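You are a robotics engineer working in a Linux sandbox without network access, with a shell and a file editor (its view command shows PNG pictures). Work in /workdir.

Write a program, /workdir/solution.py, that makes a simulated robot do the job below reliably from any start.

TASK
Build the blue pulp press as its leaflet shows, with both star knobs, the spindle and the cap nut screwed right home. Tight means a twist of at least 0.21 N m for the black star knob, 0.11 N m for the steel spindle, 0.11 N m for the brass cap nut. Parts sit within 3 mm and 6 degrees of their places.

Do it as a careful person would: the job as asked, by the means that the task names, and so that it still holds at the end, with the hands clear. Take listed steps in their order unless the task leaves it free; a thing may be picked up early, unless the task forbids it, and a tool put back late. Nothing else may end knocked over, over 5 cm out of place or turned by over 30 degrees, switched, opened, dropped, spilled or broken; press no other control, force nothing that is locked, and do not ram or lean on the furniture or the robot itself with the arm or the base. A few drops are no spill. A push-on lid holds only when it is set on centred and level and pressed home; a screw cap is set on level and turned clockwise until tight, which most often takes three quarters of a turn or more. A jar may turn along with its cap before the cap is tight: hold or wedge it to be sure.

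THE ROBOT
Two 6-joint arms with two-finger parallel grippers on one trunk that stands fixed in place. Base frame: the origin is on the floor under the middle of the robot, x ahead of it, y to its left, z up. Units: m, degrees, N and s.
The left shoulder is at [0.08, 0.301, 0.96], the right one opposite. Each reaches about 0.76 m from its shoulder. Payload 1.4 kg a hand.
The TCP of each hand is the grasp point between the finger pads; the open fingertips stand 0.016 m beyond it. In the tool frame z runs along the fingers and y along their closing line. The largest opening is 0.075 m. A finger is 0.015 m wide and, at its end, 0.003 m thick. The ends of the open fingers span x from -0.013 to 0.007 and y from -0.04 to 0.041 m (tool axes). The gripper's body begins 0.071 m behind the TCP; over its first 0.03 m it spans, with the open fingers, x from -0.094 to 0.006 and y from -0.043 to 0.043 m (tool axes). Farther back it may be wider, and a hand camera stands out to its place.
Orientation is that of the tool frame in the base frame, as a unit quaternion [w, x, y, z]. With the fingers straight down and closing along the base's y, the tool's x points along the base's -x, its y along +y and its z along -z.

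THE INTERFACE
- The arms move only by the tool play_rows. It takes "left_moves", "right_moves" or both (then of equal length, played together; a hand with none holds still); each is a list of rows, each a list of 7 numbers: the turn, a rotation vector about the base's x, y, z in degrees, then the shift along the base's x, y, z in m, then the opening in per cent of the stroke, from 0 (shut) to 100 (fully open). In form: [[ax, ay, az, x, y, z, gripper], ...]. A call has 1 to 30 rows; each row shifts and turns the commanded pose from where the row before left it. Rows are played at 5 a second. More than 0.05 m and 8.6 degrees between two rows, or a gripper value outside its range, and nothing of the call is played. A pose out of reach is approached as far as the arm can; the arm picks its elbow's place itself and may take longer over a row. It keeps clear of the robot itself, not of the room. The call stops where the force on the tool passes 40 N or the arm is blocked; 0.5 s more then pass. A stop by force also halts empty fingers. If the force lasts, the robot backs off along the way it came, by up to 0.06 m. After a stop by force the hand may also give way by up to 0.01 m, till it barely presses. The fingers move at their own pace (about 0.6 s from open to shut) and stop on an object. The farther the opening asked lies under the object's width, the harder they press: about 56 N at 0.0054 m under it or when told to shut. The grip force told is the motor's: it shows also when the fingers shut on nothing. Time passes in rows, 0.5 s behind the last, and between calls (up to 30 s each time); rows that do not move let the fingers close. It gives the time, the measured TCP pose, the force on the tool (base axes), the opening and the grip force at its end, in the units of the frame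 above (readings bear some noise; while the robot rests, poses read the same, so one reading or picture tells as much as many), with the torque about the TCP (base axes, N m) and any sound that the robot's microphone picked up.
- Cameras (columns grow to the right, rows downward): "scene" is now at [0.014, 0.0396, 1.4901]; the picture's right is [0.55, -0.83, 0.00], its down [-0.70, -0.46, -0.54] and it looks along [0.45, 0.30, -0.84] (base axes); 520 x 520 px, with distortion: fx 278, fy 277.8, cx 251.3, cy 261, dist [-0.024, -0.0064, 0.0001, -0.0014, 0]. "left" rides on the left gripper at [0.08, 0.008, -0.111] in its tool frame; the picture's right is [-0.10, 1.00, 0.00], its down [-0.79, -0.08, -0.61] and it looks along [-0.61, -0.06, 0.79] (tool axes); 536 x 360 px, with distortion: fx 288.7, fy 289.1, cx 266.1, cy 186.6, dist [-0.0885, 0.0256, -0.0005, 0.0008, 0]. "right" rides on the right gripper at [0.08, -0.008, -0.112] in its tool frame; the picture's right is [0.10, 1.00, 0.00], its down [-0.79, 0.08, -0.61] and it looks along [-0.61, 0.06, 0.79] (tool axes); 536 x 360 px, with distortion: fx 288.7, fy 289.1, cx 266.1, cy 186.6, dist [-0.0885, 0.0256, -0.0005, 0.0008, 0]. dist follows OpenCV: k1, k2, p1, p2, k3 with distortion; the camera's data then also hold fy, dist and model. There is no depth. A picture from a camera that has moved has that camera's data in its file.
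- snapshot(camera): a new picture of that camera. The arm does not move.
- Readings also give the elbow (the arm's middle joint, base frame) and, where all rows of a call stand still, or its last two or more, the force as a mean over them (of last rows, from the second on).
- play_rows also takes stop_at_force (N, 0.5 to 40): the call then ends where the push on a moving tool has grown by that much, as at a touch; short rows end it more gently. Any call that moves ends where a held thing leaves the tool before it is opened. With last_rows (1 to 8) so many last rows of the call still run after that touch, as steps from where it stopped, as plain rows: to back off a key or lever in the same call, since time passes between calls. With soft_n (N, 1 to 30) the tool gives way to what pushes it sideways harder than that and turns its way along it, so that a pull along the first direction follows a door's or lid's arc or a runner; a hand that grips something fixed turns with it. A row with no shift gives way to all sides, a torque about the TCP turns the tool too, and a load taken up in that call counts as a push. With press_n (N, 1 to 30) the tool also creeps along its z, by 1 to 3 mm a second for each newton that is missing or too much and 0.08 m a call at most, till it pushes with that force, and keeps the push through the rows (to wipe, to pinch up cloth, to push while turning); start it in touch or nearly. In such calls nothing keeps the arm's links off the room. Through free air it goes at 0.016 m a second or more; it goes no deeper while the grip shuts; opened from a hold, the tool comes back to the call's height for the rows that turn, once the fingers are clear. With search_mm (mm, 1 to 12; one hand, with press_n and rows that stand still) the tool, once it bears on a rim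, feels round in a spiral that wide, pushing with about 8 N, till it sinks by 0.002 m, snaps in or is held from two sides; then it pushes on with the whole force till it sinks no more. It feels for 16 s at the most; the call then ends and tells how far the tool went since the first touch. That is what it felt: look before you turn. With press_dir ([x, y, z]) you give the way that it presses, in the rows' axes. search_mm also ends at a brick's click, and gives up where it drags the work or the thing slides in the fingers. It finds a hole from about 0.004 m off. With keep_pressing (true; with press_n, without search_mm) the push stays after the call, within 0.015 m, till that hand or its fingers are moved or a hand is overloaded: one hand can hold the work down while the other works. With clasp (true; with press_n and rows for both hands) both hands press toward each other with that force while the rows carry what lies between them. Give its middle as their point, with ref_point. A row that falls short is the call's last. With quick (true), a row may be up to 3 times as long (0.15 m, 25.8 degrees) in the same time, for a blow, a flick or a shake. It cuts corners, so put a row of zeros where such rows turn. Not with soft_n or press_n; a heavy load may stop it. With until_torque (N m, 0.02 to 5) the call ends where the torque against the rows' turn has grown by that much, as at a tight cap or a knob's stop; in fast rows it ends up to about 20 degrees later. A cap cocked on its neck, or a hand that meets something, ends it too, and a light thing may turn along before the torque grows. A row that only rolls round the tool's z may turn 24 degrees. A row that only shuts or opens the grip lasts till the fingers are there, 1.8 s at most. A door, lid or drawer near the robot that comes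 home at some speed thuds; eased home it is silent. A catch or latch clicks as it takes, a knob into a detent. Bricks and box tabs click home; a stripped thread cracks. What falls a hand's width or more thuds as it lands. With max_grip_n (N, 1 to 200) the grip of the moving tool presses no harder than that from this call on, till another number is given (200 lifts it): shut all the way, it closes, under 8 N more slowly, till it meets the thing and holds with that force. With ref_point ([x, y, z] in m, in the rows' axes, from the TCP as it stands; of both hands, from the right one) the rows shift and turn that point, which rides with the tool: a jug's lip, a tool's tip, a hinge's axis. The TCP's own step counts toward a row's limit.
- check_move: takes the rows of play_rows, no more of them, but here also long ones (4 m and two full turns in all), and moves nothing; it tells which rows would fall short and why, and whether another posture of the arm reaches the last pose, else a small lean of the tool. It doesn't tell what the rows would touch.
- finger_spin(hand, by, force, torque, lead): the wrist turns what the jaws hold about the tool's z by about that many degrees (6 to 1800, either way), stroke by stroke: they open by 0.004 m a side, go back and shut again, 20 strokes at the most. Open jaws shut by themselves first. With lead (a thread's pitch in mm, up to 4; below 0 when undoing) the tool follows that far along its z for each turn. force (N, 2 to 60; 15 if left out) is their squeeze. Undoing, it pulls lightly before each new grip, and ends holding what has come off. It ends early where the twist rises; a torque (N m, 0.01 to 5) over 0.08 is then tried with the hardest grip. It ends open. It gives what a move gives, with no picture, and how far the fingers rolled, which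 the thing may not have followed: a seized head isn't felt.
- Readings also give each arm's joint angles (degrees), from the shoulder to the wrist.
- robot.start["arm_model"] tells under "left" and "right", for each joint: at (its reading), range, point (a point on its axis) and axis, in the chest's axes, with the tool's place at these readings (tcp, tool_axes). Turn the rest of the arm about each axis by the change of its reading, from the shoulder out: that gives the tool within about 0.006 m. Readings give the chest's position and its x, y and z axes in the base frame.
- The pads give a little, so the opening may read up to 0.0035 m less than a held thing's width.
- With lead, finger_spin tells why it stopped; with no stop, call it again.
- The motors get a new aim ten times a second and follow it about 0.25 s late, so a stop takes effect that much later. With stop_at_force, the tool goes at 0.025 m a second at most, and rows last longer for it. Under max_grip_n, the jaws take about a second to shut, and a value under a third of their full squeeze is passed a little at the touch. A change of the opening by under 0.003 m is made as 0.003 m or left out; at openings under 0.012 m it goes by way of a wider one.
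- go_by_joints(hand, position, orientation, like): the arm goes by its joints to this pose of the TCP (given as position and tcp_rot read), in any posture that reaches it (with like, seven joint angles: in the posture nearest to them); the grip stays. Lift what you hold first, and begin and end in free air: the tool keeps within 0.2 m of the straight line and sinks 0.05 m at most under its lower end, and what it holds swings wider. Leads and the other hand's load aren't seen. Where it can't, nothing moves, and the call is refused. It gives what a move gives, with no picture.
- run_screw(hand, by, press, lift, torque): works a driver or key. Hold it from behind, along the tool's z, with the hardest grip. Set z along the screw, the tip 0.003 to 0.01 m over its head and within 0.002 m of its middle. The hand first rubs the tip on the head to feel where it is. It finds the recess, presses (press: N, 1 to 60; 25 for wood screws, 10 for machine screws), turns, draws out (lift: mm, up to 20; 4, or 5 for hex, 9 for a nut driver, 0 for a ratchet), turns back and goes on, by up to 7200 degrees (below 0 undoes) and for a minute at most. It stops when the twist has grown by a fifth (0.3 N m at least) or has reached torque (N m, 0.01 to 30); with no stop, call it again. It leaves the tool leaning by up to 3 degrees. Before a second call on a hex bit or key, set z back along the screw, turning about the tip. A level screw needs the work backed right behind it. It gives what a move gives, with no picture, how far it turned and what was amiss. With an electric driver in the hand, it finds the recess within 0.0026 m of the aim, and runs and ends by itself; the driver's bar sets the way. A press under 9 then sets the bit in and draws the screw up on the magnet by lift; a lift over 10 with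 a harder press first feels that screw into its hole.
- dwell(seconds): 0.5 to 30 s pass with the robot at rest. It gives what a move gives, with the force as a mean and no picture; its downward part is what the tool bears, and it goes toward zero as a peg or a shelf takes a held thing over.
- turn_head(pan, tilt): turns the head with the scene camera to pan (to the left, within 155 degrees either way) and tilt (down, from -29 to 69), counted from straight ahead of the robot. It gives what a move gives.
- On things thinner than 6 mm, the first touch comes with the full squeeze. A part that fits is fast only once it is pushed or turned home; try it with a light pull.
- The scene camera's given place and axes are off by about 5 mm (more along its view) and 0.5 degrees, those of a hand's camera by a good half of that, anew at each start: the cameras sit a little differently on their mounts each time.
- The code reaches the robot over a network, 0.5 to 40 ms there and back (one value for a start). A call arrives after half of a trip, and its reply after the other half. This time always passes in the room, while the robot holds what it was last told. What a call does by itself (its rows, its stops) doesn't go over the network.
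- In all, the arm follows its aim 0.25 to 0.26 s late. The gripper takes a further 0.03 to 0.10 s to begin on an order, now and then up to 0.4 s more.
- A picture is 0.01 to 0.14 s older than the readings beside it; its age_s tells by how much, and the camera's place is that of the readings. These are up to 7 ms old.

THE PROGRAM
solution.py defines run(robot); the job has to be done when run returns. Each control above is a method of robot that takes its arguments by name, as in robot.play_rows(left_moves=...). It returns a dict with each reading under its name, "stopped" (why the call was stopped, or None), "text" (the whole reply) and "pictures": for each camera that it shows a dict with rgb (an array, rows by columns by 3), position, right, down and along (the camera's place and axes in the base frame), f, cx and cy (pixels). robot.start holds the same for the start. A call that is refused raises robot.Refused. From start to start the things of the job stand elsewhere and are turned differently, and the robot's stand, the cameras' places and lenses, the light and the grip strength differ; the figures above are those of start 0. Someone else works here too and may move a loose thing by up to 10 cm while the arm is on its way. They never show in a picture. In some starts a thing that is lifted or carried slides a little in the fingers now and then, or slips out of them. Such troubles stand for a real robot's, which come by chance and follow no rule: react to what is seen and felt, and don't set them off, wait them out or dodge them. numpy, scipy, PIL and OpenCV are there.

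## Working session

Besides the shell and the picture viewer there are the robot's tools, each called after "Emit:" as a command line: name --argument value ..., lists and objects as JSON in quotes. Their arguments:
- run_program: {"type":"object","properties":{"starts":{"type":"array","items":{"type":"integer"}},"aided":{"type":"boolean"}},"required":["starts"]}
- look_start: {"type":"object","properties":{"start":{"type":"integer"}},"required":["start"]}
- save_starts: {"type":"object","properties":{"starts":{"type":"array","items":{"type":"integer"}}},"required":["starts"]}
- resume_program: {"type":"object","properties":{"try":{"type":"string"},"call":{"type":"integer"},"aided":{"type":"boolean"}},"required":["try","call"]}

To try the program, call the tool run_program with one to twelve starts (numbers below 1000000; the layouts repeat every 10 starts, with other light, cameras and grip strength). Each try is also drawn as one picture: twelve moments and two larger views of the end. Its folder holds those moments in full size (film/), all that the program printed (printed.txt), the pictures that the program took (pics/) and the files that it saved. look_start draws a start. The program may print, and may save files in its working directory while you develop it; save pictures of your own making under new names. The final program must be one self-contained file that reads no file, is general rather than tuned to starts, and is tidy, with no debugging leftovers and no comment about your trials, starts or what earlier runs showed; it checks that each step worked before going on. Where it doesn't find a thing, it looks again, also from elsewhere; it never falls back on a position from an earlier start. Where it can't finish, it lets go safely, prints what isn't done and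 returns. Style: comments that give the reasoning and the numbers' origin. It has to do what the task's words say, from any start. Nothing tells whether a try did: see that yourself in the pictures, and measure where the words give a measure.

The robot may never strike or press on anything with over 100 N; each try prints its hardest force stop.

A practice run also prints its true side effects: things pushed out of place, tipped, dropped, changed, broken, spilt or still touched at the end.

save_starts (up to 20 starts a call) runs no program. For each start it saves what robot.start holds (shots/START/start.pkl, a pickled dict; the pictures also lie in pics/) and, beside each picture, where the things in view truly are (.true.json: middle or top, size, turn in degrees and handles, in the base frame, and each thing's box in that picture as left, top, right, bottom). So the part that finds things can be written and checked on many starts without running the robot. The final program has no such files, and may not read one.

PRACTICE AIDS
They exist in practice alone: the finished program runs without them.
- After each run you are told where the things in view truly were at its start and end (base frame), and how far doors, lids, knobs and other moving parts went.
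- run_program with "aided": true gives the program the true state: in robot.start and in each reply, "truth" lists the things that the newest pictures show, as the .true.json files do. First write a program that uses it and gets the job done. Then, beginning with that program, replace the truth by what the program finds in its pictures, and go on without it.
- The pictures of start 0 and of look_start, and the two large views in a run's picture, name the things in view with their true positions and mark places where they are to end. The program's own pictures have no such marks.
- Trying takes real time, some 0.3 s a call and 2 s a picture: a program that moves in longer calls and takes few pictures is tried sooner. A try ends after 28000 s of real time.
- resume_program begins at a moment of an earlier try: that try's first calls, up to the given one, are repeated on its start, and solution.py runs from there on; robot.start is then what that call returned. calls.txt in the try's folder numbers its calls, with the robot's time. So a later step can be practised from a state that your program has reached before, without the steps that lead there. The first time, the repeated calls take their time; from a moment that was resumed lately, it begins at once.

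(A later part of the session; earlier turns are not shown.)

```bash
cd /workdir; cat src/70_survey.py; cat build.py; cat dev/log.py dev/t_go.py dev/cfg.py
```

```text
# ------------------------------------------------------ getting to know robot and table

def persistent(look):
    """A look that is cut short is tried twice more; its vantage is drawn anew each time."""
    @functools.wraps(look)
    def again(self, *args, **options):
        for _ in range(2):
            try:
                return look(self, *args, **options)
            except Halted as mishap:
                print(f"{mishap}; looking from elsewhere".capitalize())
                self.draw_back()
        return look(self, *args, **options)
    return again


class Survey(Room):
    """Finds the base, measures the robot's own errors against it, then finds the parts."""

    def find_base(self):
        pan, tilt = self.robot.start["head pan, tilt"]
        for more in (0, 25, -25):
            if more:
                self.robot.turn_head(pan=pan + more, tilt=tilt)
            view = self.look()
            chart = Chart([view], shift(0.48, 0, self.table), (0.8, 1.4))
            for T in chart.candidates("base", np.eye(4), range(-180, 180, 5), 3):
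                base = Thing("base", SHAPES["base"], T)
                found = fit([view], [base], [base], {base: spread((0, 0, 3), (5, 5, 10))},
                            (4, 3, 3, 2, 2))[0]
                if found[base] > 0.5 and chart.colour_share(base, []) > 0.6:
                    self.base, self.things, self.table = base, [base], T[2, 3]
                    self.guess = base.T
                    self.fence_in(carried(base.T, [[-0.35, 0, 0], [0.35, 0, 0]]))
                    return view
        raise Mishap("the base is nowhere to be seen")

    def fence_in(self, P):
        """Only the room between the parts and the arms is known to be free. To the sides of
        it there may be bottles (0.1 m high), and farther out a wall."""
        self.fences = []
        for outward in np.outer((-1, 1), self.base.T[:3, 0]):
            parts = (P @ outward).max()
            parked = [arm.balls(PARKED, finger_balls(WIDEST)) for arm in self.arms]
            arms = max((centres @ outward + radii).max() for centres, radii in parked)
            self.fences.append((outward, parts + 0.07, max(parts + 0.11, arms + 0.04)))

    def fit_mount(self, arm, views):
        """The camera's true place on the hand, from where its pictures show the fingers."""
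        camera, copies = Frame(arm.mount), [copy.copy(view) for view in views]
        for view in copies:
            view.camera, view.hands, view.balls = camera, [], view.balls[:0]
        fingers = Thing("fingers", finger_outlines(arm.side, arm.opening), np.eye(4))
        fit(copies, [fingers], [], {camera: spread(0.3, 4)}, (16, 16, 12, 12, 8, 8, 5, 5, 3, 2, 2))
        arm.mount = camera.T
        for view in views:
            seen_from = view.camera.T
            view.camera.local = arm.mount
            view.camera.parent.T = seen_from @ inverse(arm.mount)

    @persistent
    def sight_base(self, arm, visited):
        """Takes a picture of the whole base from a posture unlike those visited, and finds
        from it where the hand truly is. The readings may be 6 degrees off at first."""
        centre = carried(self.base.T, [0, -0.02, 0.04])
        Q, cameras = self.vantages(arm, centre, 0.22, 0.55)
        if len(Q) == 0:
            raise Mishap(f"the {arm.name} hand gets no view of the base")
        distance = norm(cameras[:, :3, 3] - centre)
        merit = self.share_in_view(arm, cameras, carried(self.base.T, self.base.shape.skin[::9]))
        merit = merit ** 3 / distance ** 2
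        if visited:
            merit *= cdist(Q * [2, 1, 1, 1, 1, 0.5], np.array(visited) * [2, 1, 1, 1, 1, 0.5]).min(1)
        self.travel(arm, Q[merit.argmax()])
        view, hand = self.look(arm), arm.hand
        right, down, along = view.camera.T[:3, :3].T
        eye, aim = view.eye - hand.T[:3, 3], centre - hand.T[:3, 3]
        for step, n in ((0.5, 12), (0.3, 3)):
            hunt([view], [self.base], self.things, hand, twist_grid(
                (turning(right, step, eye), n), (turning(down, step, eye), n),
                (turning(unit(aim - eye), 3 * step, eye), 2)))
        found, _, doubt = fit([view], [self.base], self.things, {hand: spread(2, 12)})
        return view, found[self.base], doubt[hand]

    def solve_offsets(self, sightings):
        """The arms' errors and the base's pose that explain all sightings of the base best.
        The sizes expected of them were measured against the level table; flexing leaves
        about 0.6 mm and 0.15 degrees that none of them explains."""
        taken = [(self.arms.index(arm), angles, inverse(self.base.T) @ view.camera.parent.T,
                  np.linalg.inv(np.linalg.cholesky(doubt + spread(0.15, 0.6) ** 2)))
                 for arm, angles, view, doubt in sightings]

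        def errors(x):
            offsets = x[:12].reshape(2, 6) * [1.3, 0.8, 0.8, 1.8, 1.8, 1.8]
            askew = x[12:24].reshape(2, 6) @ spread((0.4, 0.4, 0), (6, 6, 2)) - [0, 1.1, 0, 0, 0, 0]
            seats = [shift(*shoulder(arm.side)) for arm in self.arms]
            stands = [nudged(T, twist) @ inverse(T) for T, twist in zip(seats, askew)]
            return offsets, stands, nudged(self.guess, spread((0, 0, 1), (10, 10, 8))[:, 2:] @ x[24:])

        def misfit(x):
            offsets, stands, base = errors(x)
            return np.concatenate([x] + [
                weight @ gap(base @ seen, stands[i] @ tool_pose(self.arms[i].side, angles + offsets[i]))
                for i, angles, seen, weight in taken])

        x = least_squares(misfit, np.zeros(28), loss="soft_l1", f_scale=2).x
        offsets, stands, self.base.T = errors(x)
        self.table = self.base.T[2, 3]
        for (_, _, view, _), (_, _, seen, _) in zip(sightings, taken):
            view.camera.parent.T = self.base.T @ seen
        for arm, offset, stand in zip(self.arms, offsets, stands):
            arm.offset, arm.stand, arm.usual_stand = offset, stand, stand
            arm.renew()
        return misfit(x)

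    def calibrate(self):
        """Six good sightings for each arm; returns their pictures."""
        sightings = []
        for arm in self.arms:
            visited, views = [], []
            while len(views) < 6:
                if len(visited) == 12:
                    raise Mishap(f"the {arm.name} hand gets no clear picture of the base")
                view, found, doubt = self.sight_base(arm, visited)
                visited.append(arm.q)
                if found > 0.5:
                    views.append(view)
                    sightings.append((arm, arm.q - arm.offset, view, doubt))
                    self.fit_mount(arm, views)
                    self.solve_offsets(sightings)
            self.park(arm)
        return [view for _, _, view, _ in sightings]

    @persistent
    def glance(self, point, span=0.12, earlier=(), floor=ROD_TOP * MM):
        """A picture of the table for `span` round a point, from as near and as steeply above
        as the nearer arm gets, and from elsewhere than the `earlier` pictures. While parts
        are still unaccounted for, the arm stays `floor` over the table."""
        arm = min(self.arms, key=lambda a: norm(shoulder(a.side) - point))
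        self.park(self.other(arm))
        arm.asked, self.floor = WIDEST, min(self.floor, floor)
        Q, cameras = self.vantages(arm, point, 0.09 + 1.3 * span, 0.5, 30000)
        if len(Q) == 0:
            raise Mishap(f"the {arm.name} hand gets no view of the table")
        x, y = grid(*[np.linspace(-span, span, 7)] * 2)
        P, eyes = point + np.c_[x, y, 0 * x + 0.01], cameras[:, :3, 3]
        merit = self.share_in_view(arm, cameras, P) ** 2 * (eyes - point)[:, 2] / norm(eyes - point) ** 3
        for view in earlier:
            merit *= np.minimum(norm(unit(eyes - point) - unit(view.eye - point)), 0.6)
        best = np.argsort(-merit)[:30]
        merit = [merit[k] * in_sight(P, eyes[k], self.things, np.zeros((0, 4))).mean() ** 2 for k in best]
        self.travel(arm, Q[best[np.argmax(merit)]])
        return self.place_view(self.look(arm))

    def find_leaflet(self, views):
        """The board that carries the leaflet leans behind the press. Its drawings would pass
        for parts, and the hands must stay off it."""
        board = Thing("leaflet", SHAPES["leaflet"], self.base.T @ shift(y=0.2))
        known, back = [self.base, board], self.base.T[:3, 1]
        hunt(views, [board], known, board, twist_grid((sliding(back, 3), 30), (turning(UP, 0.7), 25)))
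        hunt(views, [board], known, board,
             twist_grid((sliding(board.T[:3, 0], 2), 100), (sliding(back, 2), 2)))
        if fit(views, [board], known, {board: spread((0, 0, 1), (5, 5, 0))}, (4, 3, 2))[0][board] > 0.5:
            self.things.append(board)

    def likeness(self, thing, views):
        """Lays a thing on the pictures that show it best; tells how well it fits them."""
        known = [t for t in self.things if t is not thing] + [thing]
        best = sorted(views, key=lambda v: -v.edges(thing, known)[3].sum())[:5]
        fit(best, [thing], known, {thing: spread((0, 0, 8), (4, 4, 0))}, (4, 3, 2, 2))
        # Each picture may be off by a mm, which would cost a small part half of its edges.
        mounts = {view.camera: view.camera.local for view in best}
        found, in_view, _ = fit(best, [thing], known, dict.fromkeys(mounts, spread(0, 1)), (3, 2, 2))
        for camera, mount in mounts.items():
            camera.local = mount
        return found[thing] * (in_view[thing] > 15)

    def named(self, name):
        return [t for t in self.things if t.name == name]

    def vacant(self, thing):
        """Whether a thing could lie there: in front of the leaflet, and not inside another."""
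        behind = any(carried(inverse(t.T), thing.T[:3, 3])[1] > 0.02 for t in self.named("leaflet"))
        return not behind and not any(overlap(thing, other) for other in self.things)

    def spot(self, name, chart, tumbles=()):
        """The part that a chart shows, or None. Even a faint part shows over half of its
        edges, and chance matches seldom reach that, unless it may also have tumbled."""
        if name == "spindle":
            return self.spot_spindle(chart)
        matches = [(0.45, None)]
        for tilt in (0, *tumbles):
            yaws = range(0, 360, 6) if tilt % 180 else YAWS.get(name, [0])
            guesses = [Thing(name, SHAPES[name], T) for T in chart.candidates(name, resting(name, tilt), yaws, 12)]
            for thing in list(filter(self.vacant, guesses))[:4]:
                merit = self.likeness(thing, chart.views) - 0.04 * (tilt > 0)
                merit *= min(chart.colour_share(thing, self.things) / 0.5, 1)
                matches += [(merit, thing)] * self.vacant(thing)
        self.note("spot", name, [(round(lean(t.T)), m) for m, t in matches[1:]])
        return max(matches, key=lambda match: match[0])[1]

    def match_spindle(self, views, point, reach, expected=None):
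        """The spindle's best pose within `reach` mm of a point on the table, and its merit.
        It may lie on the table or on the holder's plate, or stand in the holder's socket.
        One picture may mistake its ends by a merit of 1 or 2, so an `expected` axis gets 3."""
        others, holders = [t for t in self.things if t.name != "spindle"], self.named("holder")
        cues = [steel_cues(view, others, point) for view in views]

        def best(poses, moves):
            merits = sum(spindle_merits(v, c, others, poses, moves) for v, c in zip(views, cues))
            if expected is not None:
                merits -= 3 * (poses[:, None, :3, 2] @ expected < 0.95)
            i, j = np.unravel_index(merits.argmax(), merits.shape)
            return merits[i, j], Thing("spindle", SHAPES["spindle"], shift(*moves[j]) @ poses[i])

        def lying(point, reach, step, yaws):
            x, y = grid(*[np.arange(-reach, reach + step / 2, step) * MM] * 2)
            moves = np.c_[x, y, 0 * x]
            for holder in holders:
                under = carried(inverse(holder.T), point + moves + 3 * MM * UP)
                moves[holder.shape.distance(under) < 0, 2] = 7.5 * MM
            return best(shift(*point) @ turn("z", yaws) @ LYING, moves)

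        rough = lying(point, reach, 2 + reach // 20, np.arange(0, 360, 9))[1].T @ inverse(LYING)
        matches = [lying(np.r_[rough[:2, 3], point[2]], 3, 0.75, bearing(rough[:3, 0]) + np.arange(-8, 9, 2))]
        for socket in (holder.T @ at(y=52, z=10) for holder in holders):
            if norm(socket[:3, 3] - point) < 0.04:
                matches.append(best(socket[None], np.zeros((1, 3))))
        return max(matches, key=lambda match: match[0])

    def spot_spindle(self, chart):
        """From afar it is no more than a glint. So the glints are ranked by the pictures at
        hand, and then looked at closely from three sides."""
        points = [(T @ inverse(LYING))[:3, 3]
                  for T in chart.candidates("spindle", LYING, range(0, 180, 6), 10)
                  if self.vacant(Thing("spindle", SHAPES["spindle"], T))]
        guesses, seen, best = [], [], (10, None)
        for point in points + [carried(t.T, [0, 0.052, 0]) for t in self.named("holder")]:
            ring = point + Tube.ring(0.04, 0.015)[0][::10]
            views = sorted(chart.views, key=lambda v: v.shows(ring, self.things).mean() ** 2
                           * (point - v.eye)[2] / norm(v.eye - point) ** 3)
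            guesses.append(self.match_spindle(views[:2], point, 24))
        self.note("glints", [round(m, 1) for m, _ in guesses])
        for _, guess in sorted(guesses, key=lambda guess: -guess[0]):
            point = spot_under(guess, self.table)
            if best[0] < 16 and len(seen) < 5 and all(norm(point - p) > 0.02 for p in seen):
                seen.append(point)
                views = [self.glance(point, 0.07, floor=0.075)]
                merit, thing = self.match_spindle(views, point, 24)
                if merit > 2.5:
                    for _ in range(2):
                        views.append(self.glance(spot_under(thing, self.table), 0.07, views, 0.075))
                    merit, thing = self.match_spindle(views, point, 24)
                self.note("spindle", views, [thing], merit)
                if merit > best[0] and not any(overlap(thing, t) for t in self.things if t.name != "holder"):
                    best = merit, thing
        return best[1]

    def chart(self, views, origin, size, boldly=False):
        """What is known is left out of the pictures. But the spindle may lie on the holder,
        and a part that is still missing may stand in front of the leaflet's drawings."""
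        kept = ("holder", "leaflet") if boldly else ("holder",)
        return Chart(views, origin, size, [t for t in self.things if t.name not in kept])

    def find_clutter(self, views):
        """Other things on the table: where all pictures see a colour that no known part has."""
        chart = Chart(views, self.base.T, (1.3, 0.5), self.things)
        solid, points = True, [np.array([[0, 0, 0.0]])]
        for z in range(8, 140, 16):
            solid = solid & (chart.layer(z, "vivid") > 0.8)
            i, j = np.nonzero(cv2.erode(np.uint8(solid), np.ones((3, 3)))[::2, ::2])
            points += [chart.place(2 * i, 2 * j, (z + more) * MM)[:, :3, 3] for more in (0, 16)]
        self.clutter = cKDTree(np.concatenate(points))

    def place_view(self, view):
        """Corrects a hand's picture by the things that are known."""
        known = [t for t in self.things if t.name not in ("leaflet", "spindle")]
        if known:
            hand, (right, down, _) = view.camera.parent, view.camera.T[:3, :3].T
            hunt([view], known, self.things, hand, twist_grid((sliding(right, 1.2), 5), (sliding(down, 1.2), 5)))
            fit([view], known, self.things, {hand: spread(0.4, 3)}, (6, 4, 3, 2))
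        return view

    def overview(self, earlier=()):
        """Pictures of the table on both sides of the press, and behind it if it's not the
        first time."""
        places = [(x, y) for x in (-0.25, 0.27) for y in (-0.1, 0.1)]
        if earlier:
            places = (places + [(-0.06, 0.1), (0.06, 0.1)]) + self.dice.uniform(-0.04, 0.04, (6, 2))
        return [self.glance(carried(self.base.T, [x, y, 0]), earlier=earlier[-6:]) for x, y in places]

    @contextlib.contextmanager
    def wary_of(self, thing):
        """While a thing may be anywhere on the table, the arms stay above its height."""
        floor, self.floor = self.floor, min(2 * thing.shape.radius, ROD_TOP * MM) - ROOMY / 2
        try:
            yield
        finally:
            self.floor = floor

    def find_again(self, thing):
        """Finds a thing that has been moved or dropped; what rides on it goes along."""
        group = [t for t in self.things if thing in t.chain()]
        last = spot_under(thing, self.table)
        self.things = [t for t in self.things if t not in group]
        try:
            with self.wary_of(thing):
                found = self.search(thing.name, last)
        finally:
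            self.things += group
        thing.parent, thing.local = None, found.T
        self.missing.discard(thing)
        self.extent = np.r_[self.extent, [thing.T[:3, 3]]]
        self.fence_in(self.extent)

    def search(self, name, point):
        """Looks round a point from two or three sides, then all over the table."""
        views = [self.glance(point)]
        for wide in (False, False, True, True):
            views += self.overview(views) if wide else [self.glance(point, earlier=views)]
            region = (self.base.T, TABLE) if wide else (shift(*point), (0.34, 0.34))
            for boldly in (False, True):
                found = self.spot(name, self.chart(views, *region, boldly), TUMBLES.get(name, ()))
                self.note("again", views[-1:], [found or self.base], bool(found))
                if found:
                    return found
        raise Mishap(f"the {name} is nowhere to be seen")

    def survey(self):
        for arm in self.arms:
            self.park(arm)
        views = [self.find_base()] + self.calibrate()
        fit(views[:1], [self.base], self.things, {self.head: spread(0.5, 5)})
        views += self.overview()
        self.find_leaflet(views)
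        for attempt in range(6):
            # Each round leaves out what the ones before have found: the faintest parts come last.
            self.spot_all(BOLD_PARTS, views, attempt % 2)
            self.spot_all(("cup", "pillar"), views, attempt % 2)
            if not any(self.lacking(name) for name in PARTS if name != "spindle"):
                break
            if attempt % 2:
                views += self.overview(views)
        self.find_clutter(views)
        for attempt in range(3):
            if self.lacking("spindle"):
                views += self.overview(views) if attempt else []
                self.spot_all(["spindle"], views)
        self.stake_out()
        return views

    def spot_all(self, names, views, boldly=False):
        """Adds those of the named things that are lacking and that the pictures show."""
        lacking = [name for name in names for _ in range(self.lacking(name))]
        chart = lacking and self.chart(views, self.base.T, TABLE, boldly)
        for name in lacking:
            self.things += filter(None, [self.spot(name, chart)])

    def lacking(self, name):
        return (len(PARTS[name].seats) if name in PARTS else 1) - len(self.named(name))

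    def stake_out(self):
        """Between the parts' places there is sure to be table to put things down on."""
        self.extent = np.array([t.T[:3, 3] for t in self.things if t.name != "leaflet"])
        x, y = grid(*[np.arange(-0.5, 0.5, 0.01)] * 2)
        P, sides = carried(self.base.T, np.c_[x, y, 0 * x]), ConvexHull(self.extent[:, :2]).equations
        self.bench = P[(P[:, :2] @ sides[:, :2].T + sides[:, 2]).max(1) < 0]
        self.fence_in(self.extent)
        self.floor = LOWEST_FLOOR


UP = np.array([0, 0, 1.0])
LYING = at(z=14.5) @ turn("y", 90) @ at(z=-44)      # the spindle, balanced on its collar
YAWS = dict(knob=range(0, 72, 12), dish=range(0, 360, 10), yoke=range(0, 180, 5),
            holder=range(0, 360, 5), base=range(0, 360, 5))
# The tilts at which a part may come to rest after a fall, from its outline; first on its side.
TUMBLES = dict(cup=(84.5, 180), basket=(90,), ram=(110.5,), pillar=(90,), knob=(90, 180, 43), nut=(90,))
BOLD_PARTS = ("yoke", "holder", "ram", "wheel", "knob", "nut", "dish", "basket", "disc")
TABLE = (0.9, 0.48)     # the region round the press that is searched for parts


def resting(name, tilt):
    """The pose of a part that is tipped over so far, with its middle over the origin."""
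    T, shape = turn("x", -tilt), SHAPES[name]
    middle = carried(T, shape.centre * UP)
    return shift(*-middle[:2], -carried(T, shape.skin)[:, 2].min()) @ T


def spot_under(thing, table):
    return np.r_[carried(thing.T, thing.shape.centre)[:2], table]


def overlap(a, b):
    inside = b.shape.distance(carried(inverse(b.T) @ a.T, a.shape.skin)) < -1 * MM
    apart = norm(carried(a.T, a.shape.centre) - carried(b.T, b.shape.centre))
    return inside.mean() > 0.1 or (apart < 15 * MM and "holder" not in (a.name, b.name))
"""build.py [dev file ...]: joins src/ (and dev files) into solution.py"""
import glob,sys,os
def source(): return ''.join(open(f).read() for f in sorted(glob.glob('/workdir/src/*.py')))
if __name__=='__main__':
    s=source()+''.join('\n\n'+open(f).read() for f in sys.argv[1:])
    compile(s,'solution.py','exec');open('/workdir/solution.py','w').write(s);print(len(s.split('\n')),'lines')
    os.makedirs('/tmp/chk',exist_ok=True);os.system('cd /tmp/chk && python3 -c "import runpy;runpy.run_path(\'/workdir/solution.py\');print(\'imports\')"')
import pickle, time, traceback, re, resource
np.set_printoptions(suppress=True,precision=2,linewidth=170)
class Done(Exception):pass
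LIMIT=[3600]
class Tap:
    def __init__(s,robot):
        s.r=robot;s.start=robot.start;s.Refused=robot.Refused;s.calls=[];s.truth={};s.last=robot.start;s.t0=time.time();s.note(robot.start)
    def note(s,r):
        T=r.get('truth') or []
        s.now=T
        for t in T: s.truth[(t['name'],tuple(np.round(t['centre'],3)))]=t
    def __getattr__(s,n):
        if n.startswith('__'): raise AttributeError(n)
        f=getattr(s.r,n)
        def g(**k):
            if time.time()-s.t0>LIMIT[0]: LIMIT[0]+=200;raise Done('wall limit')
            r=f(**k);s.note(r)
            if 't' in r and 'left_position' in r:s.last=r
            s.calls.append((n,k,{a:b for a,b in r.items() if a not in('pictures',)}))
            odd=[l for l in r.get('text','').split('\n') if re.search('sound|heard|thud|crack|click',l)]
            if r.get('stopped') or odd or 'out of reach' in r.get('text',''): say('   !',n,r.get('stopped'),odd,r.get('sound'),[(r.get(a+'_moment'),r.get(a+'_ft_force')) for a in SIDES if a+'_moves' in k])
            return r
        return g
    def __reduce__(s): return (dict,())
MOVES=[]
_move=Arm.move
def move(self,corners,pace=1.0,free=True,*a,**k):
    q0=self.q.copy();r=_move(self,corners,pace,free,*a,**k)
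    MOVES.append(dict(arm=self.name,q0=q0,goal=np.array(corners[-1]),q=self.q.copy(),aim=self.aim.copy(),read=self.reading.copy(),way=self.way.copy(),free=free,held=self.held and self.held.name,rest=k.get('rest',3),pace=pace));return r
Arm.move=move
def _gs(s): return {k:v for k,v in s.__dict__.items() if k!='slope'}
def _ss(s,d): s.__dict__.update(d);s.slope=slopes(s.rgb)
View.__getstate__=_gs;View.__setstate__=_ss
class Pk(pickle.Pickler):
    def persistent_id(s,o):
        if isinstance(o,Shape):
            for k,v in SHAPES.items():
                if v is o:return 'S'+k
        if o is TRUNK:return 'T'
        if isinstance(o,Tap):return 'R'
    def reducer_override(s,o):
        if isinstance(o,type) and o.__name__ in globals() and globals()[o.__name__] is o and o.__module__==Shape.__module__: return (eval,("__import__('builtins').SOL['%s']"%o.__name__,))
        return NotImplemented
import builtins;builtins.SOL=globals()
def dump(o,f):
    with open(f,'wb') as h: Pk(h).dump(o)
LOGF=open('dev.txt','w')
def say(*a): print(*a,file=LOGF,flush=True)
import os
os.makedirs('my',exist_ok=True)
def overlay(v,subjects,things,sc=2,gamma=0.8):
    im=cv2.resize((255*(v.rgb/255.)**gamma).astype(np.uint8),None,fx=sc,fy=sc,interpolation=cv2.INTER_CUBIC)
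    for t in subjects:
        P,uv,n,sh=v.edges(t,things)
        if not len(P):continue
        d,w=v.match(uv,n,2)
        for p,ok in zip(uv,(abs(d)<1)&(w>0.1)):
            x,y=((p+.5)*sc-.5).round().astype(int);im[y:y+2,x:x+2]=(0,255,0) if ok else (255,0,0)
    return im
NOTE=[0]
def fmt(x):
    if isinstance(x,np.ndarray) and x.shape==(6,): return str((x*[1,1,1,1e3,1e3,1e3]).round(1))
    if isinstance(x,(float,np.floating)): return '%.4f'%x if abs(x)<.1 else '%.2f'%x
    if isinstance(x,(tuple,list)): return ' '.join(map(fmt,x))
    return str(x)
def note(s,kind,*a):
    if a and (isinstance(a[0],View) or isinstance(a[0],list) and isinstance(a[0][0],View)):
        V=a[0] if isinstance(a[0],list) else [a[0]];S=a[1] if isinstance(a[1],list) else [a[1]];NOTE[0]+=1
        for i,v in enumerate(V): cv2.imwrite('my/%03d_%d.jpg'%(NOTE[0],i),overlay(v,S,s.things)[:,:,::-1])
        dump(dict(kind=kind,views=V,subjects=S,things=s.things,truth=s.robot.now,arms=s.arms),'my/%03d.pkl'%NOTE[0])
        a=('#%d'%NOTE[0],)+a[2:]
        if S[-1].parent in [x.hand for x in s.arms] and S[-1].name in PARTS: a+=('inhand',(carried(S[-1].local,[0,0,PARTS[S[-1].name].pinch*MM])*1e3).round(1),np.degrees(np.arctan2(-S[-1].local[0,2],-S[-1].local[2,2])).round(1))
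    say('[%d]'%(len(s.robot.calls)+s.robot.base),kind,fmt(a))
Room.note=note
Tap.base=0
_trim=Arm.trim
def trim(s,goal,slack,point=np.zeros(3),*aa,**k):
    o=[];p=s.play
    def play(*a,**k):
        p(*a,**k);o.append((gap(s.hand.T@shift(*point),goal@shift(*point))[3:]*1e3).round(1).tolist())
    o.append((gap(s.hand.T@shift(*point),goal@shift(*point))[3:]*1e3).round(1).tolist())
    s.play=play
    try: r=_trim(s,goal,slack,point,*aa,**k)
    finally: del s.play
    say('   trim',str(o[:-1]).replace(' ','').replace('],[',' '),'rot',gap(s.hand.T,goal)[:3].round(1));return r
Arm.trim=trim
def checkpoint(s,tag):
    n=len(s.robot.calls)+s.robot.base;dump(s,'my/at%d.pkl'%n);say('== checkpoint',tag,n,'t',s.robot.last['t'],'wall',round(time.time()-s.robot.t0),'cpu',round(time.process_time()),'MB',resource.getrusage(0).ru_maxrss//1000)
class Up(pickle.Unpickler):
    def persistent_load(s,k): return SHAPES[k[1:]] if k[0]=='S' else TRUNK if k=='T' else s.R
def restore(R,f):
    u=Up(open(f,'rb'));u.R=R;R.base=int(f.split('/at')[1][:-4]);return u.load()
def truth_of(s,name):
    return [(t['centre'],t.get('yaw'),t.get('tilt')) for t in s.robot.now if t['name'].endswith(name)]
START=int(os.getcwd().split('start')[-1].split('/')[0]) if 'start' in os.getcwd() else -1
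say('start',START,os.getcwd())
def true_pose(s,name):
    """truth of the newest pictures, in the program's frame"""
    T=list(s.robot.truth.values());b=[t for t in T if t['name'].endswith('base')][-1];t=[t for t in T if t['name'].endswith(name)][-1]
    TB=shift(*b['centre'][:2],.74)@turn('z',b['yaw']+0.)@at(y=29.5);c=np.array(t['centre'])
    P=shift(*c)@turn('z',t.get('yaw',0)+0.)@turn('y',-t['tilt'])@at(z=-43)
    return s.base.T@inverse(TB)@P
_advance=Job.advance
def advance(s,thing,seat):
    r=_advance(s,thing,seat)
    if r: say('   truth',truth_of(s,thing.name));checkpoint(s,thing.name)
    if r and thing.name==STRESS.get(START): STRESS.pop(START);stress(s,thing,seat,np.arange(2,40,2.5))
    return r
Job.advance=advance
def stress(s,thing,seat,levels):
    arm,grasp,spins=s.plan_strokes(thing,seat)
    s.surround(arm,thing,grasp,spins[0]-bearing((inverse(seat.T)@thing.T)[:3,0]),0.014)
    axis=pose(seat.T[:3,:3],thing.T[:3,3]);arm.grip(0,56);T0=arm.hand.T;k=arm.name
    try:
      for a in levels:
        q=arm.joints(axis@grasp.tool(spins[0]-a));arm.play(arm.aims_along([q]),3);r=s.robot.last
        say('   stress',a,'turned',round(-bearing((arm.hand.T@inverse(T0))[:3,0]),1),'M',r[k+'_moment'],'F',r[k+'_ft_force'],'w',arm.opening)
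    except Halted:pass
    arm.relax();arm.grip(grasp.gape(.014));s.eye_on(arm,thing,1);say('   truth',truth_of(s,thing.name),truth_of(s,'base'));arm.rise(.045)
_screw=Screwing.screw
def screw(s,thing,seat):
    say('   truth before',truth_of(s,thing.name));_screw(s,thing,seat)
Screwing.screw=screw
_check=Handling.check_seat
def check_seat(s,arms,thing,seat,rise):
    try:_check(s,arms,thing,seat,rise)
    except Mishap as e:
        say('   truth',truth_of(s,thing.name));raise
Handling.check_seat=check_seat
_order=Job.order
Job.order=lambda s:[x for x in _order(s) if x[0].name not in SKIP.get(START,())]
_eye=Handling.eye_on
def eye_on(s,arm,thing,reach):
    r=_eye(s,arm,thing,reach)
    if thing.parent or thing.name=='spindle': say('   true',truth_of(s,thing.name))
    return r
Handling.eye_on=eye_on
_again=Survey.find_again
def find_again(s,thing):
    try:_again(s,thing)
    finally:say('   truth',truth_of(s,thing.name),'believed',carried(thing.T,thing.shape.centre).round(3).tolist())
Survey.find_again=find_again
def run(robot):
    R=Tap(robot);s=None
    try:
        s=Job(R);V=s.survey()
        dump(dict(s=s,V=V,truth=list(R.truth.values()),moves=MOVES),'log.pkl');checkpoint(s,'survey')
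        say([(t.name,t.T[:3,3].round(3).tolist()) for t in s.things])
        s.build()
    except Done as e:say('done',e)
    except Exception: say(traceback.format_exc())
    try: s.finish()
    except Exception: say(traceback.format_exc())
    dump(dict(moves=MOVES,calls=R.calls),'calls.pkl')
LIMIT[0]=2400
SKIP={}
STRESS={}
```

```bash
cd /workdir; cat src/10_shapes.py src/20_parts.py
```

```text
"""Builds the blue pulp press in the order of its leaflet.

Lengths are in m and angles in degrees, but shapes are drawn up in mm. A pose is a
4 x 4 matrix; most functions also take whole stacks of them.
"""
import collections
import contextlib
import copy
import functools
import itertools
from typing import NamedTuple

import cv2
import numpy as np
from scipy.optimize import least_squares
from scipy.sparse.csgraph import dijkstra
from scipy.spatial import ConvexHull, cKDTree
from scipy.spatial.distance import cdist
from scipy.spatial.transform import Rotation

MM = 0.001


# ---------------------------------------------------------------------------- poses

def shift(x=0.0, y=0.0, z=0.0):
    x, y, z = np.broadcast_arrays(x, y, z)
    T = np.tile(np.eye(4), x.shape + (1, 1))
    T[..., :3, 3] = np.stack([x, y, z], -1)
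    return T


def turn(axis, degrees):
    a = np.radians(degrees)
    i, j = {"x": (1, 2), "y": (2, 0), "z": (0, 1)}[axis]
    T = np.tile(np.eye(4), np.shape(a) + (1, 1))
    T[..., i, i] = T[..., j, j] = np.cos(a)
    T[..., j, i], T[..., i, j] = np.sin(a), -np.sin(a)
    return T


def pose(R, p):
    T = shift(*np.moveaxis(np.asarray(p, float), -1, 0))
    T[..., :3, :3] = R
    return T


def inverse(T):
    R = np.swapaxes(T[..., :3, :3], -1, -2)
    return pose(R, -(R @ T[..., :3, 3:])[..., 0])


def squared(T):
    """T with its axes at right angles again; rounding errors would grow with each update."""
    U, _, V = np.linalg.svd(T[:3, :3])
    return pose(U @ V, T[:3, 3])


def carried(T, points):
    """Points of the frame T, in the frame that T is given in."""
    moved = np.asarray(points) @ np.swapaxes(T[..., :3, :3], -1, -2)
    return moved + (T[..., :3, 3] if np.ndim(points) == 1 else T[..., None, :3, 3])


def nudged(T, twist):
    """T turned about its own origin (twist[:3]) and shifted (twist[3:]), in outer axes."""
    R = Rotation.from_rotvec(twist[..., :3], degrees=True).as_matrix()
    return pose(R @ T[..., :3, :3], T[..., :3, 3] + twist[..., 3:])


def gap(A, B):
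    """The twist that takes pose A to pose B."""
    R = B[..., :3, :3] @ np.swapaxes(A[..., :3, :3], -1, -2)
    return np.concatenate([Rotation.from_matrix(R).as_rotvec(degrees=True),
                           B[..., :3, 3] - A[..., :3, 3]], -1)


def norm(v):
    return np.sqrt(np.sum(np.square(v), -1))


def unit(v):
    return v / (norm(v)[..., None] + 1e-12)


def bearing(v):
    return np.degrees(np.arctan2(v[..., 1], v[..., 0]))


def wrapped(angle, period=360):
    return (angle + period / 2) % period - period / 2


def lean(T):
    """Angle between a pose's z and the vertical."""
    return np.degrees(np.arccos(np.clip(T[..., 2, 2], -1, 1)))


def grid(*axes):
    return [a.ravel() for a in np.meshgrid(*axes, indexing="ij")]


class Frame:
    """A pose that may ride on another: a part on the press or in a hand, a hand's camera."""

    def __init__(self, local, parent=None):
        self.local, self.parent = local, parent

    @property
    def T(self):
        return self.local if self.parent is None else self.parent.T @ self.local

    @T.setter
    def T(self, T):
        self.local = squared(T if self.parent is None else inverse(self.parent.T) @ T)

    def attach(self, parent):
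        T, self.parent = self.T, parent
        self.T = T

    def chain(self):
        return [self] + (self.parent.chain() if self.parent else [])


# --------------------------------------------------------------------------- solids
# One description of each thing serves for its edges in a picture, for what it hides
# and for the room that the arms have to leave it.

EDGE_STEP = 2 * MM      # about 3 px in a hand's close view: samples are near independent


def steps(length, least=2):
    """Evenly spread fractions along an edge."""
    n = max(least, int(length / EDGE_STEP))
    return (np.arange(n)[:, None] + 0.5) / n


class Tube:
    """A cylinder or cone about z. `seen` lists the edges worth matching: the rims at its
    bottom and top, the bore's rims over and under, and the sides."""

    def __init__(self, z0, z1, r, bore=0, top=None, at=np.eye(4), seen="btous"):
        self.z0, self.z1, self.r0, self.bore = z0 * MM, z1 * MM, r * MM, bore * MM
        self.r1 = self.r0 if top is None else top * MM
        self.at, self.seen = at, seen

    def radius(self, z):
        return self.r0 + (self.r1 - self.r0) * (z - self.z0) / (self.z1 - self.z0)

    @staticmethod
    def ring(r, z):
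        a = 2 * np.pi * steps(2 * np.pi * r, 12)
        c, s = np.cos(a), np.sin(a)
        return np.c_[r * c, r * s, z + 0 * a], np.c_[-s, c, 0 * a]

    def rims(self):
        for key, r, z in (("b", self.r0, self.z0), ("t", self.r1, self.z1),
                          ("o", self.bore, self.z1), ("u", self.bore, self.z0)):
            if key in self.seen and r > 0:
                yield self.ring(r, z)

    def skin(self):
        heights = np.linspace(self.z0, self.z1, 2 + int((self.z1 - self.z0) / (15 * MM)))
        return np.concatenate([self.ring(self.radius(z), z)[0][::4] for z in heights])

    def sides(self, eye):
        r, d = self.radius(eye[2]), norm(eye[:2])
        if "s" in self.seen and abs(r) < d:
            for a in np.arctan2(eye[1], eye[0]) + np.array([-1, 1]) * np.arccos(r / d):
                u = np.array([np.cos(a), np.sin(a)])
                yield segment(np.r_[self.r0 * u, self.z0], np.r_[self.r1 * u, self.z1])

    def blocks(self, P, D, slack):
        """Whether the segments from P to P + D run through it, deeper than `slack`."""
        dz = np.where(np.abs(D[:, 2]) < 1e-9, 1e-9, D[:, 2])
        ends = (np.array([[self.z0 + slack], [self.z1 - slack]]) - P[:, 2]) / dz
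        t0, t1 = np.maximum(ends.min(0), 0), np.minimum(ends.max(0), 1)
        p, d = P[:, :2], D[:, :2]
        nearest = np.clip(-(p * d).sum(1) / ((d * d).sum(1) + 1e-15), t0, t1)
        t = np.stack([t0, nearest, t1])
        r = norm(p + d * t[..., None])
        inside = (r < self.radius(P[:, 2] + t * dz) - slack).any(0)
        return (t1 > t0) & inside & (r.max(0) > (self.bore + slack if self.bore else -1))

    def distance(self, P):
        r, z = norm(P[:, :2]), P[:, 2]
        aside = r - self.radius(np.clip(z, self.z0, self.z1))
        return outside(np.maximum(aside, self.bore - r) if self.bore else aside,
                       np.maximum(z - self.z1, self.z0 - z))


class Hull:
    """The convex body round some points, with no edges to match."""

    def __init__(self, corners, at=np.eye(4)):
        self.corners, self.at = np.array(corners) * MM, at
        self.planes = np.unique(ConvexHull(self.corners).equations.round(9), axis=0)

    def rims(self):
        return ()

    def sides(self, eye):
        return ()

    def skin(self):
        return self.corners

    def blocks(self, P, D, slack):
        rate = D @ self.planes[:, :3].T
        rate[np.abs(rate) < 1e-9] = 1e-9
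        t = -(P @ self.planes[:, :3].T + self.planes[:, 3] + slack) / rate
        return np.where(rate < 0, t, 0).max(1) < np.where(rate > 0, t, 1).min(1).clip(None, 1)

    def distance(self, P):
        return (P @ self.planes[:, :3].T + self.planes[:, 3]).max(1)


class Prism(Hull):
    """A convex outline drawn up along z."""

    def __init__(self, z0, z1, outline, at=np.eye(4), seen="bts"):
        super().__init__([(x, y, z) for z in (z0, z1) for x, y in outline], at)
        self.loops, self.seen = self.corners.reshape(2, -1, 3), seen

    def rims(self):
        for key, loop in zip("bt", self.loops):
            if key in self.seen:
                sides = np.roll(loop, -1, 0) - loop
                run = np.r_[0, np.cumsum(norm(sides))]
                along = steps(run[-1])[:, 0] * run[-1]
                i = np.searchsorted(run, along) - 1
                yield loop[i] + unit(sides[i]) * (along - run[i])[:, None], unit(sides[i])

    def sides(self, eye):
        if "s" in self.seen:
            low, high = self.loops
            a = wrapped(bearing(low - eye) - bearing(low.mean(0) - eye))
            for i in (a.argmin(), a.argmax()):
                yield segment(low[i], high[i])

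    def skin(self):
        return np.concatenate([self.corners] + [P[::5] for P, _ in self.rims()])


class Outline(Hull):
    """A line of edges that hides nothing."""

    def __init__(self, corners, at=np.eye(4)):
        self.corners, self.at = np.array(corners) * MM, at

    def rims(self):
        return [segment(a, b) for a, b in zip(self.corners, self.corners[1:])]

    def blocks(self, P, D, slack):
        return np.zeros(len(P), bool)

    def distance(self, P):
        return np.ones(len(P))


def segment(a, b):
    t = steps(norm(b - a))
    return a + t * (b - a), np.tile(unit(b - a), (len(t), 1))


def outside(a, b):
    """Distance from a body, given the distances across it and along it."""
    return np.where((a > 0) & (b > 0), np.hypot(a, b), np.maximum(a, b))


def rounded(centres, r):
    """Outline round circles of radius r whose centres are listed anticlockwise."""
    c = np.array(centres, float)
    facing = bearing(np.roll(c, -1, 0) - c) - 90
    points = []
    for centre, start, end in zip(c, np.roll(facing, 1), facing):
        a = np.radians(start + np.linspace(0, (end - start) % 360, 5))
        points += list(centre + r * np.c_[np.cos(a), np.sin(a)])
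    return points


def box(x0, x1, y0, y1, r=0):
    corners = [(x1 - r, y0 + r), (x1 - r, y1 - r), (x0 + r, y1 - r), (x0 + r, y0 + r)]
    return rounded(corners, r) if r else corners


def at(x=0, y=0, z=0):
    return shift(x * MM, y * MM, z * MM)


class Shape:
    """Solids that make up one rigid thing."""

    def __init__(self, *solids):
        self.solids = [(s, inverse(s.at)) for s in solids]
        self.skin = np.concatenate([carried(s.at, s.skin()) for s in solids])
        self.centre = (self.skin.min(0) + self.skin.max(0)) / 2
        self.radius = norm(self.skin - self.centre).max()
        self.rims = [(np.zeros((0, 3)),) * 2]
        for s in solids:
            middle = s.skin().mean(0)[2]
            for P, tangent in s.rims():
                # Where a rim only runs through a neighbouring solid there is no edge.
                probe = carried(s.at, P + [0, 0, MM] * np.sign(middle - P[:, 2:]))
                open_ = np.ones(len(P), bool)
                for other, back in self.solids:
                    if other is not s:
                        open_ &= other.distance(carried(back, probe)) > -0.1 * MM
                self.rims.append((carried(s.at, P[open_]), tangent[open_] @ s.at[:3, :3].T))

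    def edges(self, eye):
        """Points on its edges as seen from `eye`, and the edges' directions there."""
        found = self.rims + [(carried(s.at, P), tangent @ s.at[:3, :3].T)
                             for s, back in self.solids for P, tangent in s.sides(carried(back, eye))]
        return [np.concatenate(a) for a in zip(*found)]

    def hides(self, P, eye):
        hidden = np.zeros(len(P), bool)
        near = np.flatnonzero(passing(P, eye, self.centre[None])[:, 0] < self.radius + MM)
        for s, back in self.solids if len(near) else ():
            Q = carried(back, P[near])
            hidden[near] |= s.blocks(Q, carried(back, eye) - Q, 0.3 * MM)
        return hidden

    def distance(self, P):
        return np.min([s.distance(carried(back, P)) for s, back in self.solids], 0)


def passing(P, eye, centres):
    """How near the lines of sight from `eye` to the points P pass the centres."""
    D, C = P - eye, centres - eye
    along, length = D @ C.T, (D * D).sum(1)[:, None] + 1e-12
    t = np.clip(along / length, 0, 1)
    return np.sqrt(np.maximum((C * C).sum(1) - 2 * t * along + t * t * length, 0))


class Thing(Frame):
    def __init__(self, name, shape, T, parent=None):
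        super().__init__(T, parent)
        self.name, self.shape = name, shape

    def hides(self, P, eye):
        back = inverse(self.T)
        return self.shape.hides(carried(back, P), carried(back, eye))


# ------------------------------------------------------------------------ the press
# Sizes in mm, measured in close pictures of the parts. Each part's origin is the middle
# of its underside as it sits in the press. The base's x runs through both rods and its
# tongue points along -y.

RODS = (-75, 75)
ROD_TOP = 176
CUP_RING = -82.4

SHAPES = {
    "base": Shape(
        Prism(0, 11.5, box(-97.7, 97.7, -53.7, 53.7, 18), seen="bt"),
        Prism(0, 11.5, box(-30.8, 30.8, -112.7, 0, 18), seen="bt"),
        Tube(11.5, 16.8, 24.5, 22.4, at=at(y=CUP_RING), seen="o"),
        Tube(11.5, 46, 39.2, top=30.3, seen="bs"),
        Tube(46, 52.5, 48.4, seen=""),
        Tube(46, 61, 51.7, 48.2, seen="btos"),
        *[Tube(11.5, 62, 15.4, top=11.9, at=at(x)) for x in RODS],
        *[Tube(62, ROD_TOP, 4, at=at(x), seen="ts") for x in RODS]),
    "cup": Shape(Tube(1.4, 32.4, 20, 19.9, top=23, seen="btos"), Tube(0, 2, 19, seen="")),
    "dish": Shape(
        Tube(0, 21.6, 46, 43, seen="btos"), Tube(0, 4, 43, seen="t"), Tube(4, 13, 3, seen="s"),
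        Tube(45, 74.8, 6.8, 3.2, at=at(z=7.7) @ turn("x", 90), seen="tos"),
        *[Prism(4, 12, box(35, 43, -4, 4), at=turn("z", a), seen="")
          for a in (45, 135, 225, 315)]),
    "disc": Shape(Tube(0, 14, 29, 4.1)),
    "basket": Shape(Tube(0, 60, 34, 31)),
    "ram": Shape(Tube(0, 8, 30), Tube(8, 60, 10.6)),
    "pillar": Shape(Tube(0, 80, 10, 5.3)),
    "yoke": Shape(
        Prism(0, 18, box(-66, -10, -10, 10), seen="bt"),
        Prism(0, 18, box(10, 66, -10, 10), seen="bt"),
        Tube(0, 18, 17.9, 8, seen="bts"), Tube(18, 22, 13, 9, seen="btos"),
        *[Tube(0, 18, 14.9, 4.5, at=at(x)) for x in RODS]),
    "knob": Shape(
        Prism(7, 21, rounded([(10.8 * np.sin(a), -10.8 * np.cos(a))
                              for a in np.radians(range(0, 360, 72))], 5.7)),
        Tube(0, 7, 9, seen="bs"), Tube(20.5, 21, 4, seen="t")),
    "spindle": Shape(
        Tube(0, 2, 4.8, top=6.4, seen="b"), Tube(2, 36.2, 6.5, seen="s"), Tube(36.2, 51.6, 14.2),
        Tube(51.6, 74.4, 4.9, seen="ts"), Tube(74.4, 86, 2.8, seen="ts")),
    "wheel": Shape(Tube(0.5, 7.5, 40, 31), Tube(0, 23.7, 13.1, 5.4, seen="tos")),
    "nut": Shape(Tube(0, 12, 12.5), Tube(12, 15.8, 11.1, top=9, seen="s"),
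                 Tube(15.8, 19.6, 9, top=3, seen="s")),
    "holder": Shape(
        Prism(0, 7.5, box(-26, 26, -75, 75, 6), seen="bt"),
        Tube(7.5, 47, 14, 8, at=at(y=52), seen="btos"),
        *[Tube(7.5, 30, 3.5, at=at(y=y), seen="") for y in (-4, -54)]),
    "leaflet": Shape(
        Prism(-8, 0, box(-213, 213, -5, 320), at=at(z=6) @ turn("x", 56), seen=""),
        Outline([(-213, 100, 0), (-213, 0, 0), (213, 0, 0), (213, 100, 0)],
                at=at(z=6) @ turn("x", 52))),
}


class Part(NamedTuple):
    """How a part is held and where it goes; lengths in mm."""
    pinch: float        # height at which the fingers take it
    width: float        # its width there
    squeeze: float      # N
    weight: float       # N, from its size and material
    host: str           # the part that guides it to its place
    seats: list         # that place, in the host's frame
    entry: float        # height over the seat at which the host begins to guide it
    play: float         # how far off centre it still goes in
    turns: int = 0      # how many turned positions look and fit alike; 0 for a round part
    thread: float = 0   # height over the seat at which it stops sliding and must be turned
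    pitch: float = 0
    tight: float = 0    # N m, as the task asks


# In the order of the leaflet.
PARTS = {
    "cup": Part(24, 45, 12, 0.2, "base", [at(y=CUP_RING, z=11.5)], 5.3, 2),
    "dish": Part(16, 6, 40, 0.8, "base", [at(z=52.5)], 8.5, 2, turns=1),
    "disc": Part(12.5, 58, 25, 0.3, "dish", [at(z=4)], 9, 1),
    "basket": Part(48, 68, 25, 0.8, "dish", [at(z=4)], 14, 1),
    "ram": Part(54, 21, 30, 0.3, "basket", [at(z=14)], 46, 1),
    "pillar": Part(60, 20, 30, 0.5, "base", [at(x, z=62) for x in RODS], ROD_TOP - 62, 1.3),
    "yoke": Part(15, 36, 40, 0.8, "base", [at(z=142)], ROD_TOP - 142, 0.8, turns=2),
    "knob": Part(15.5, 32, 20, 0.2, "base", [at(x, z=160) for x in RODS], ROD_TOP - 160, 1,
                 thread=7.5, pitch=1.25, tight=0.21),
    "spindle": Part(46, 29, 30, 0.8, "yoke", [at(z=-10.2)], 32.2, 1, thread=11.4, pitch=2, tight=0.11),
    "wheel": Part(21, 26, 30, 0.4, "spindle", [at(z=52)], 34, 1),
    "nut": Part(14, 25, 20, 0.3, "spindle", [at(z=76)], 10, 1, thread=6, pitch=1, tight=0.11),
}
```

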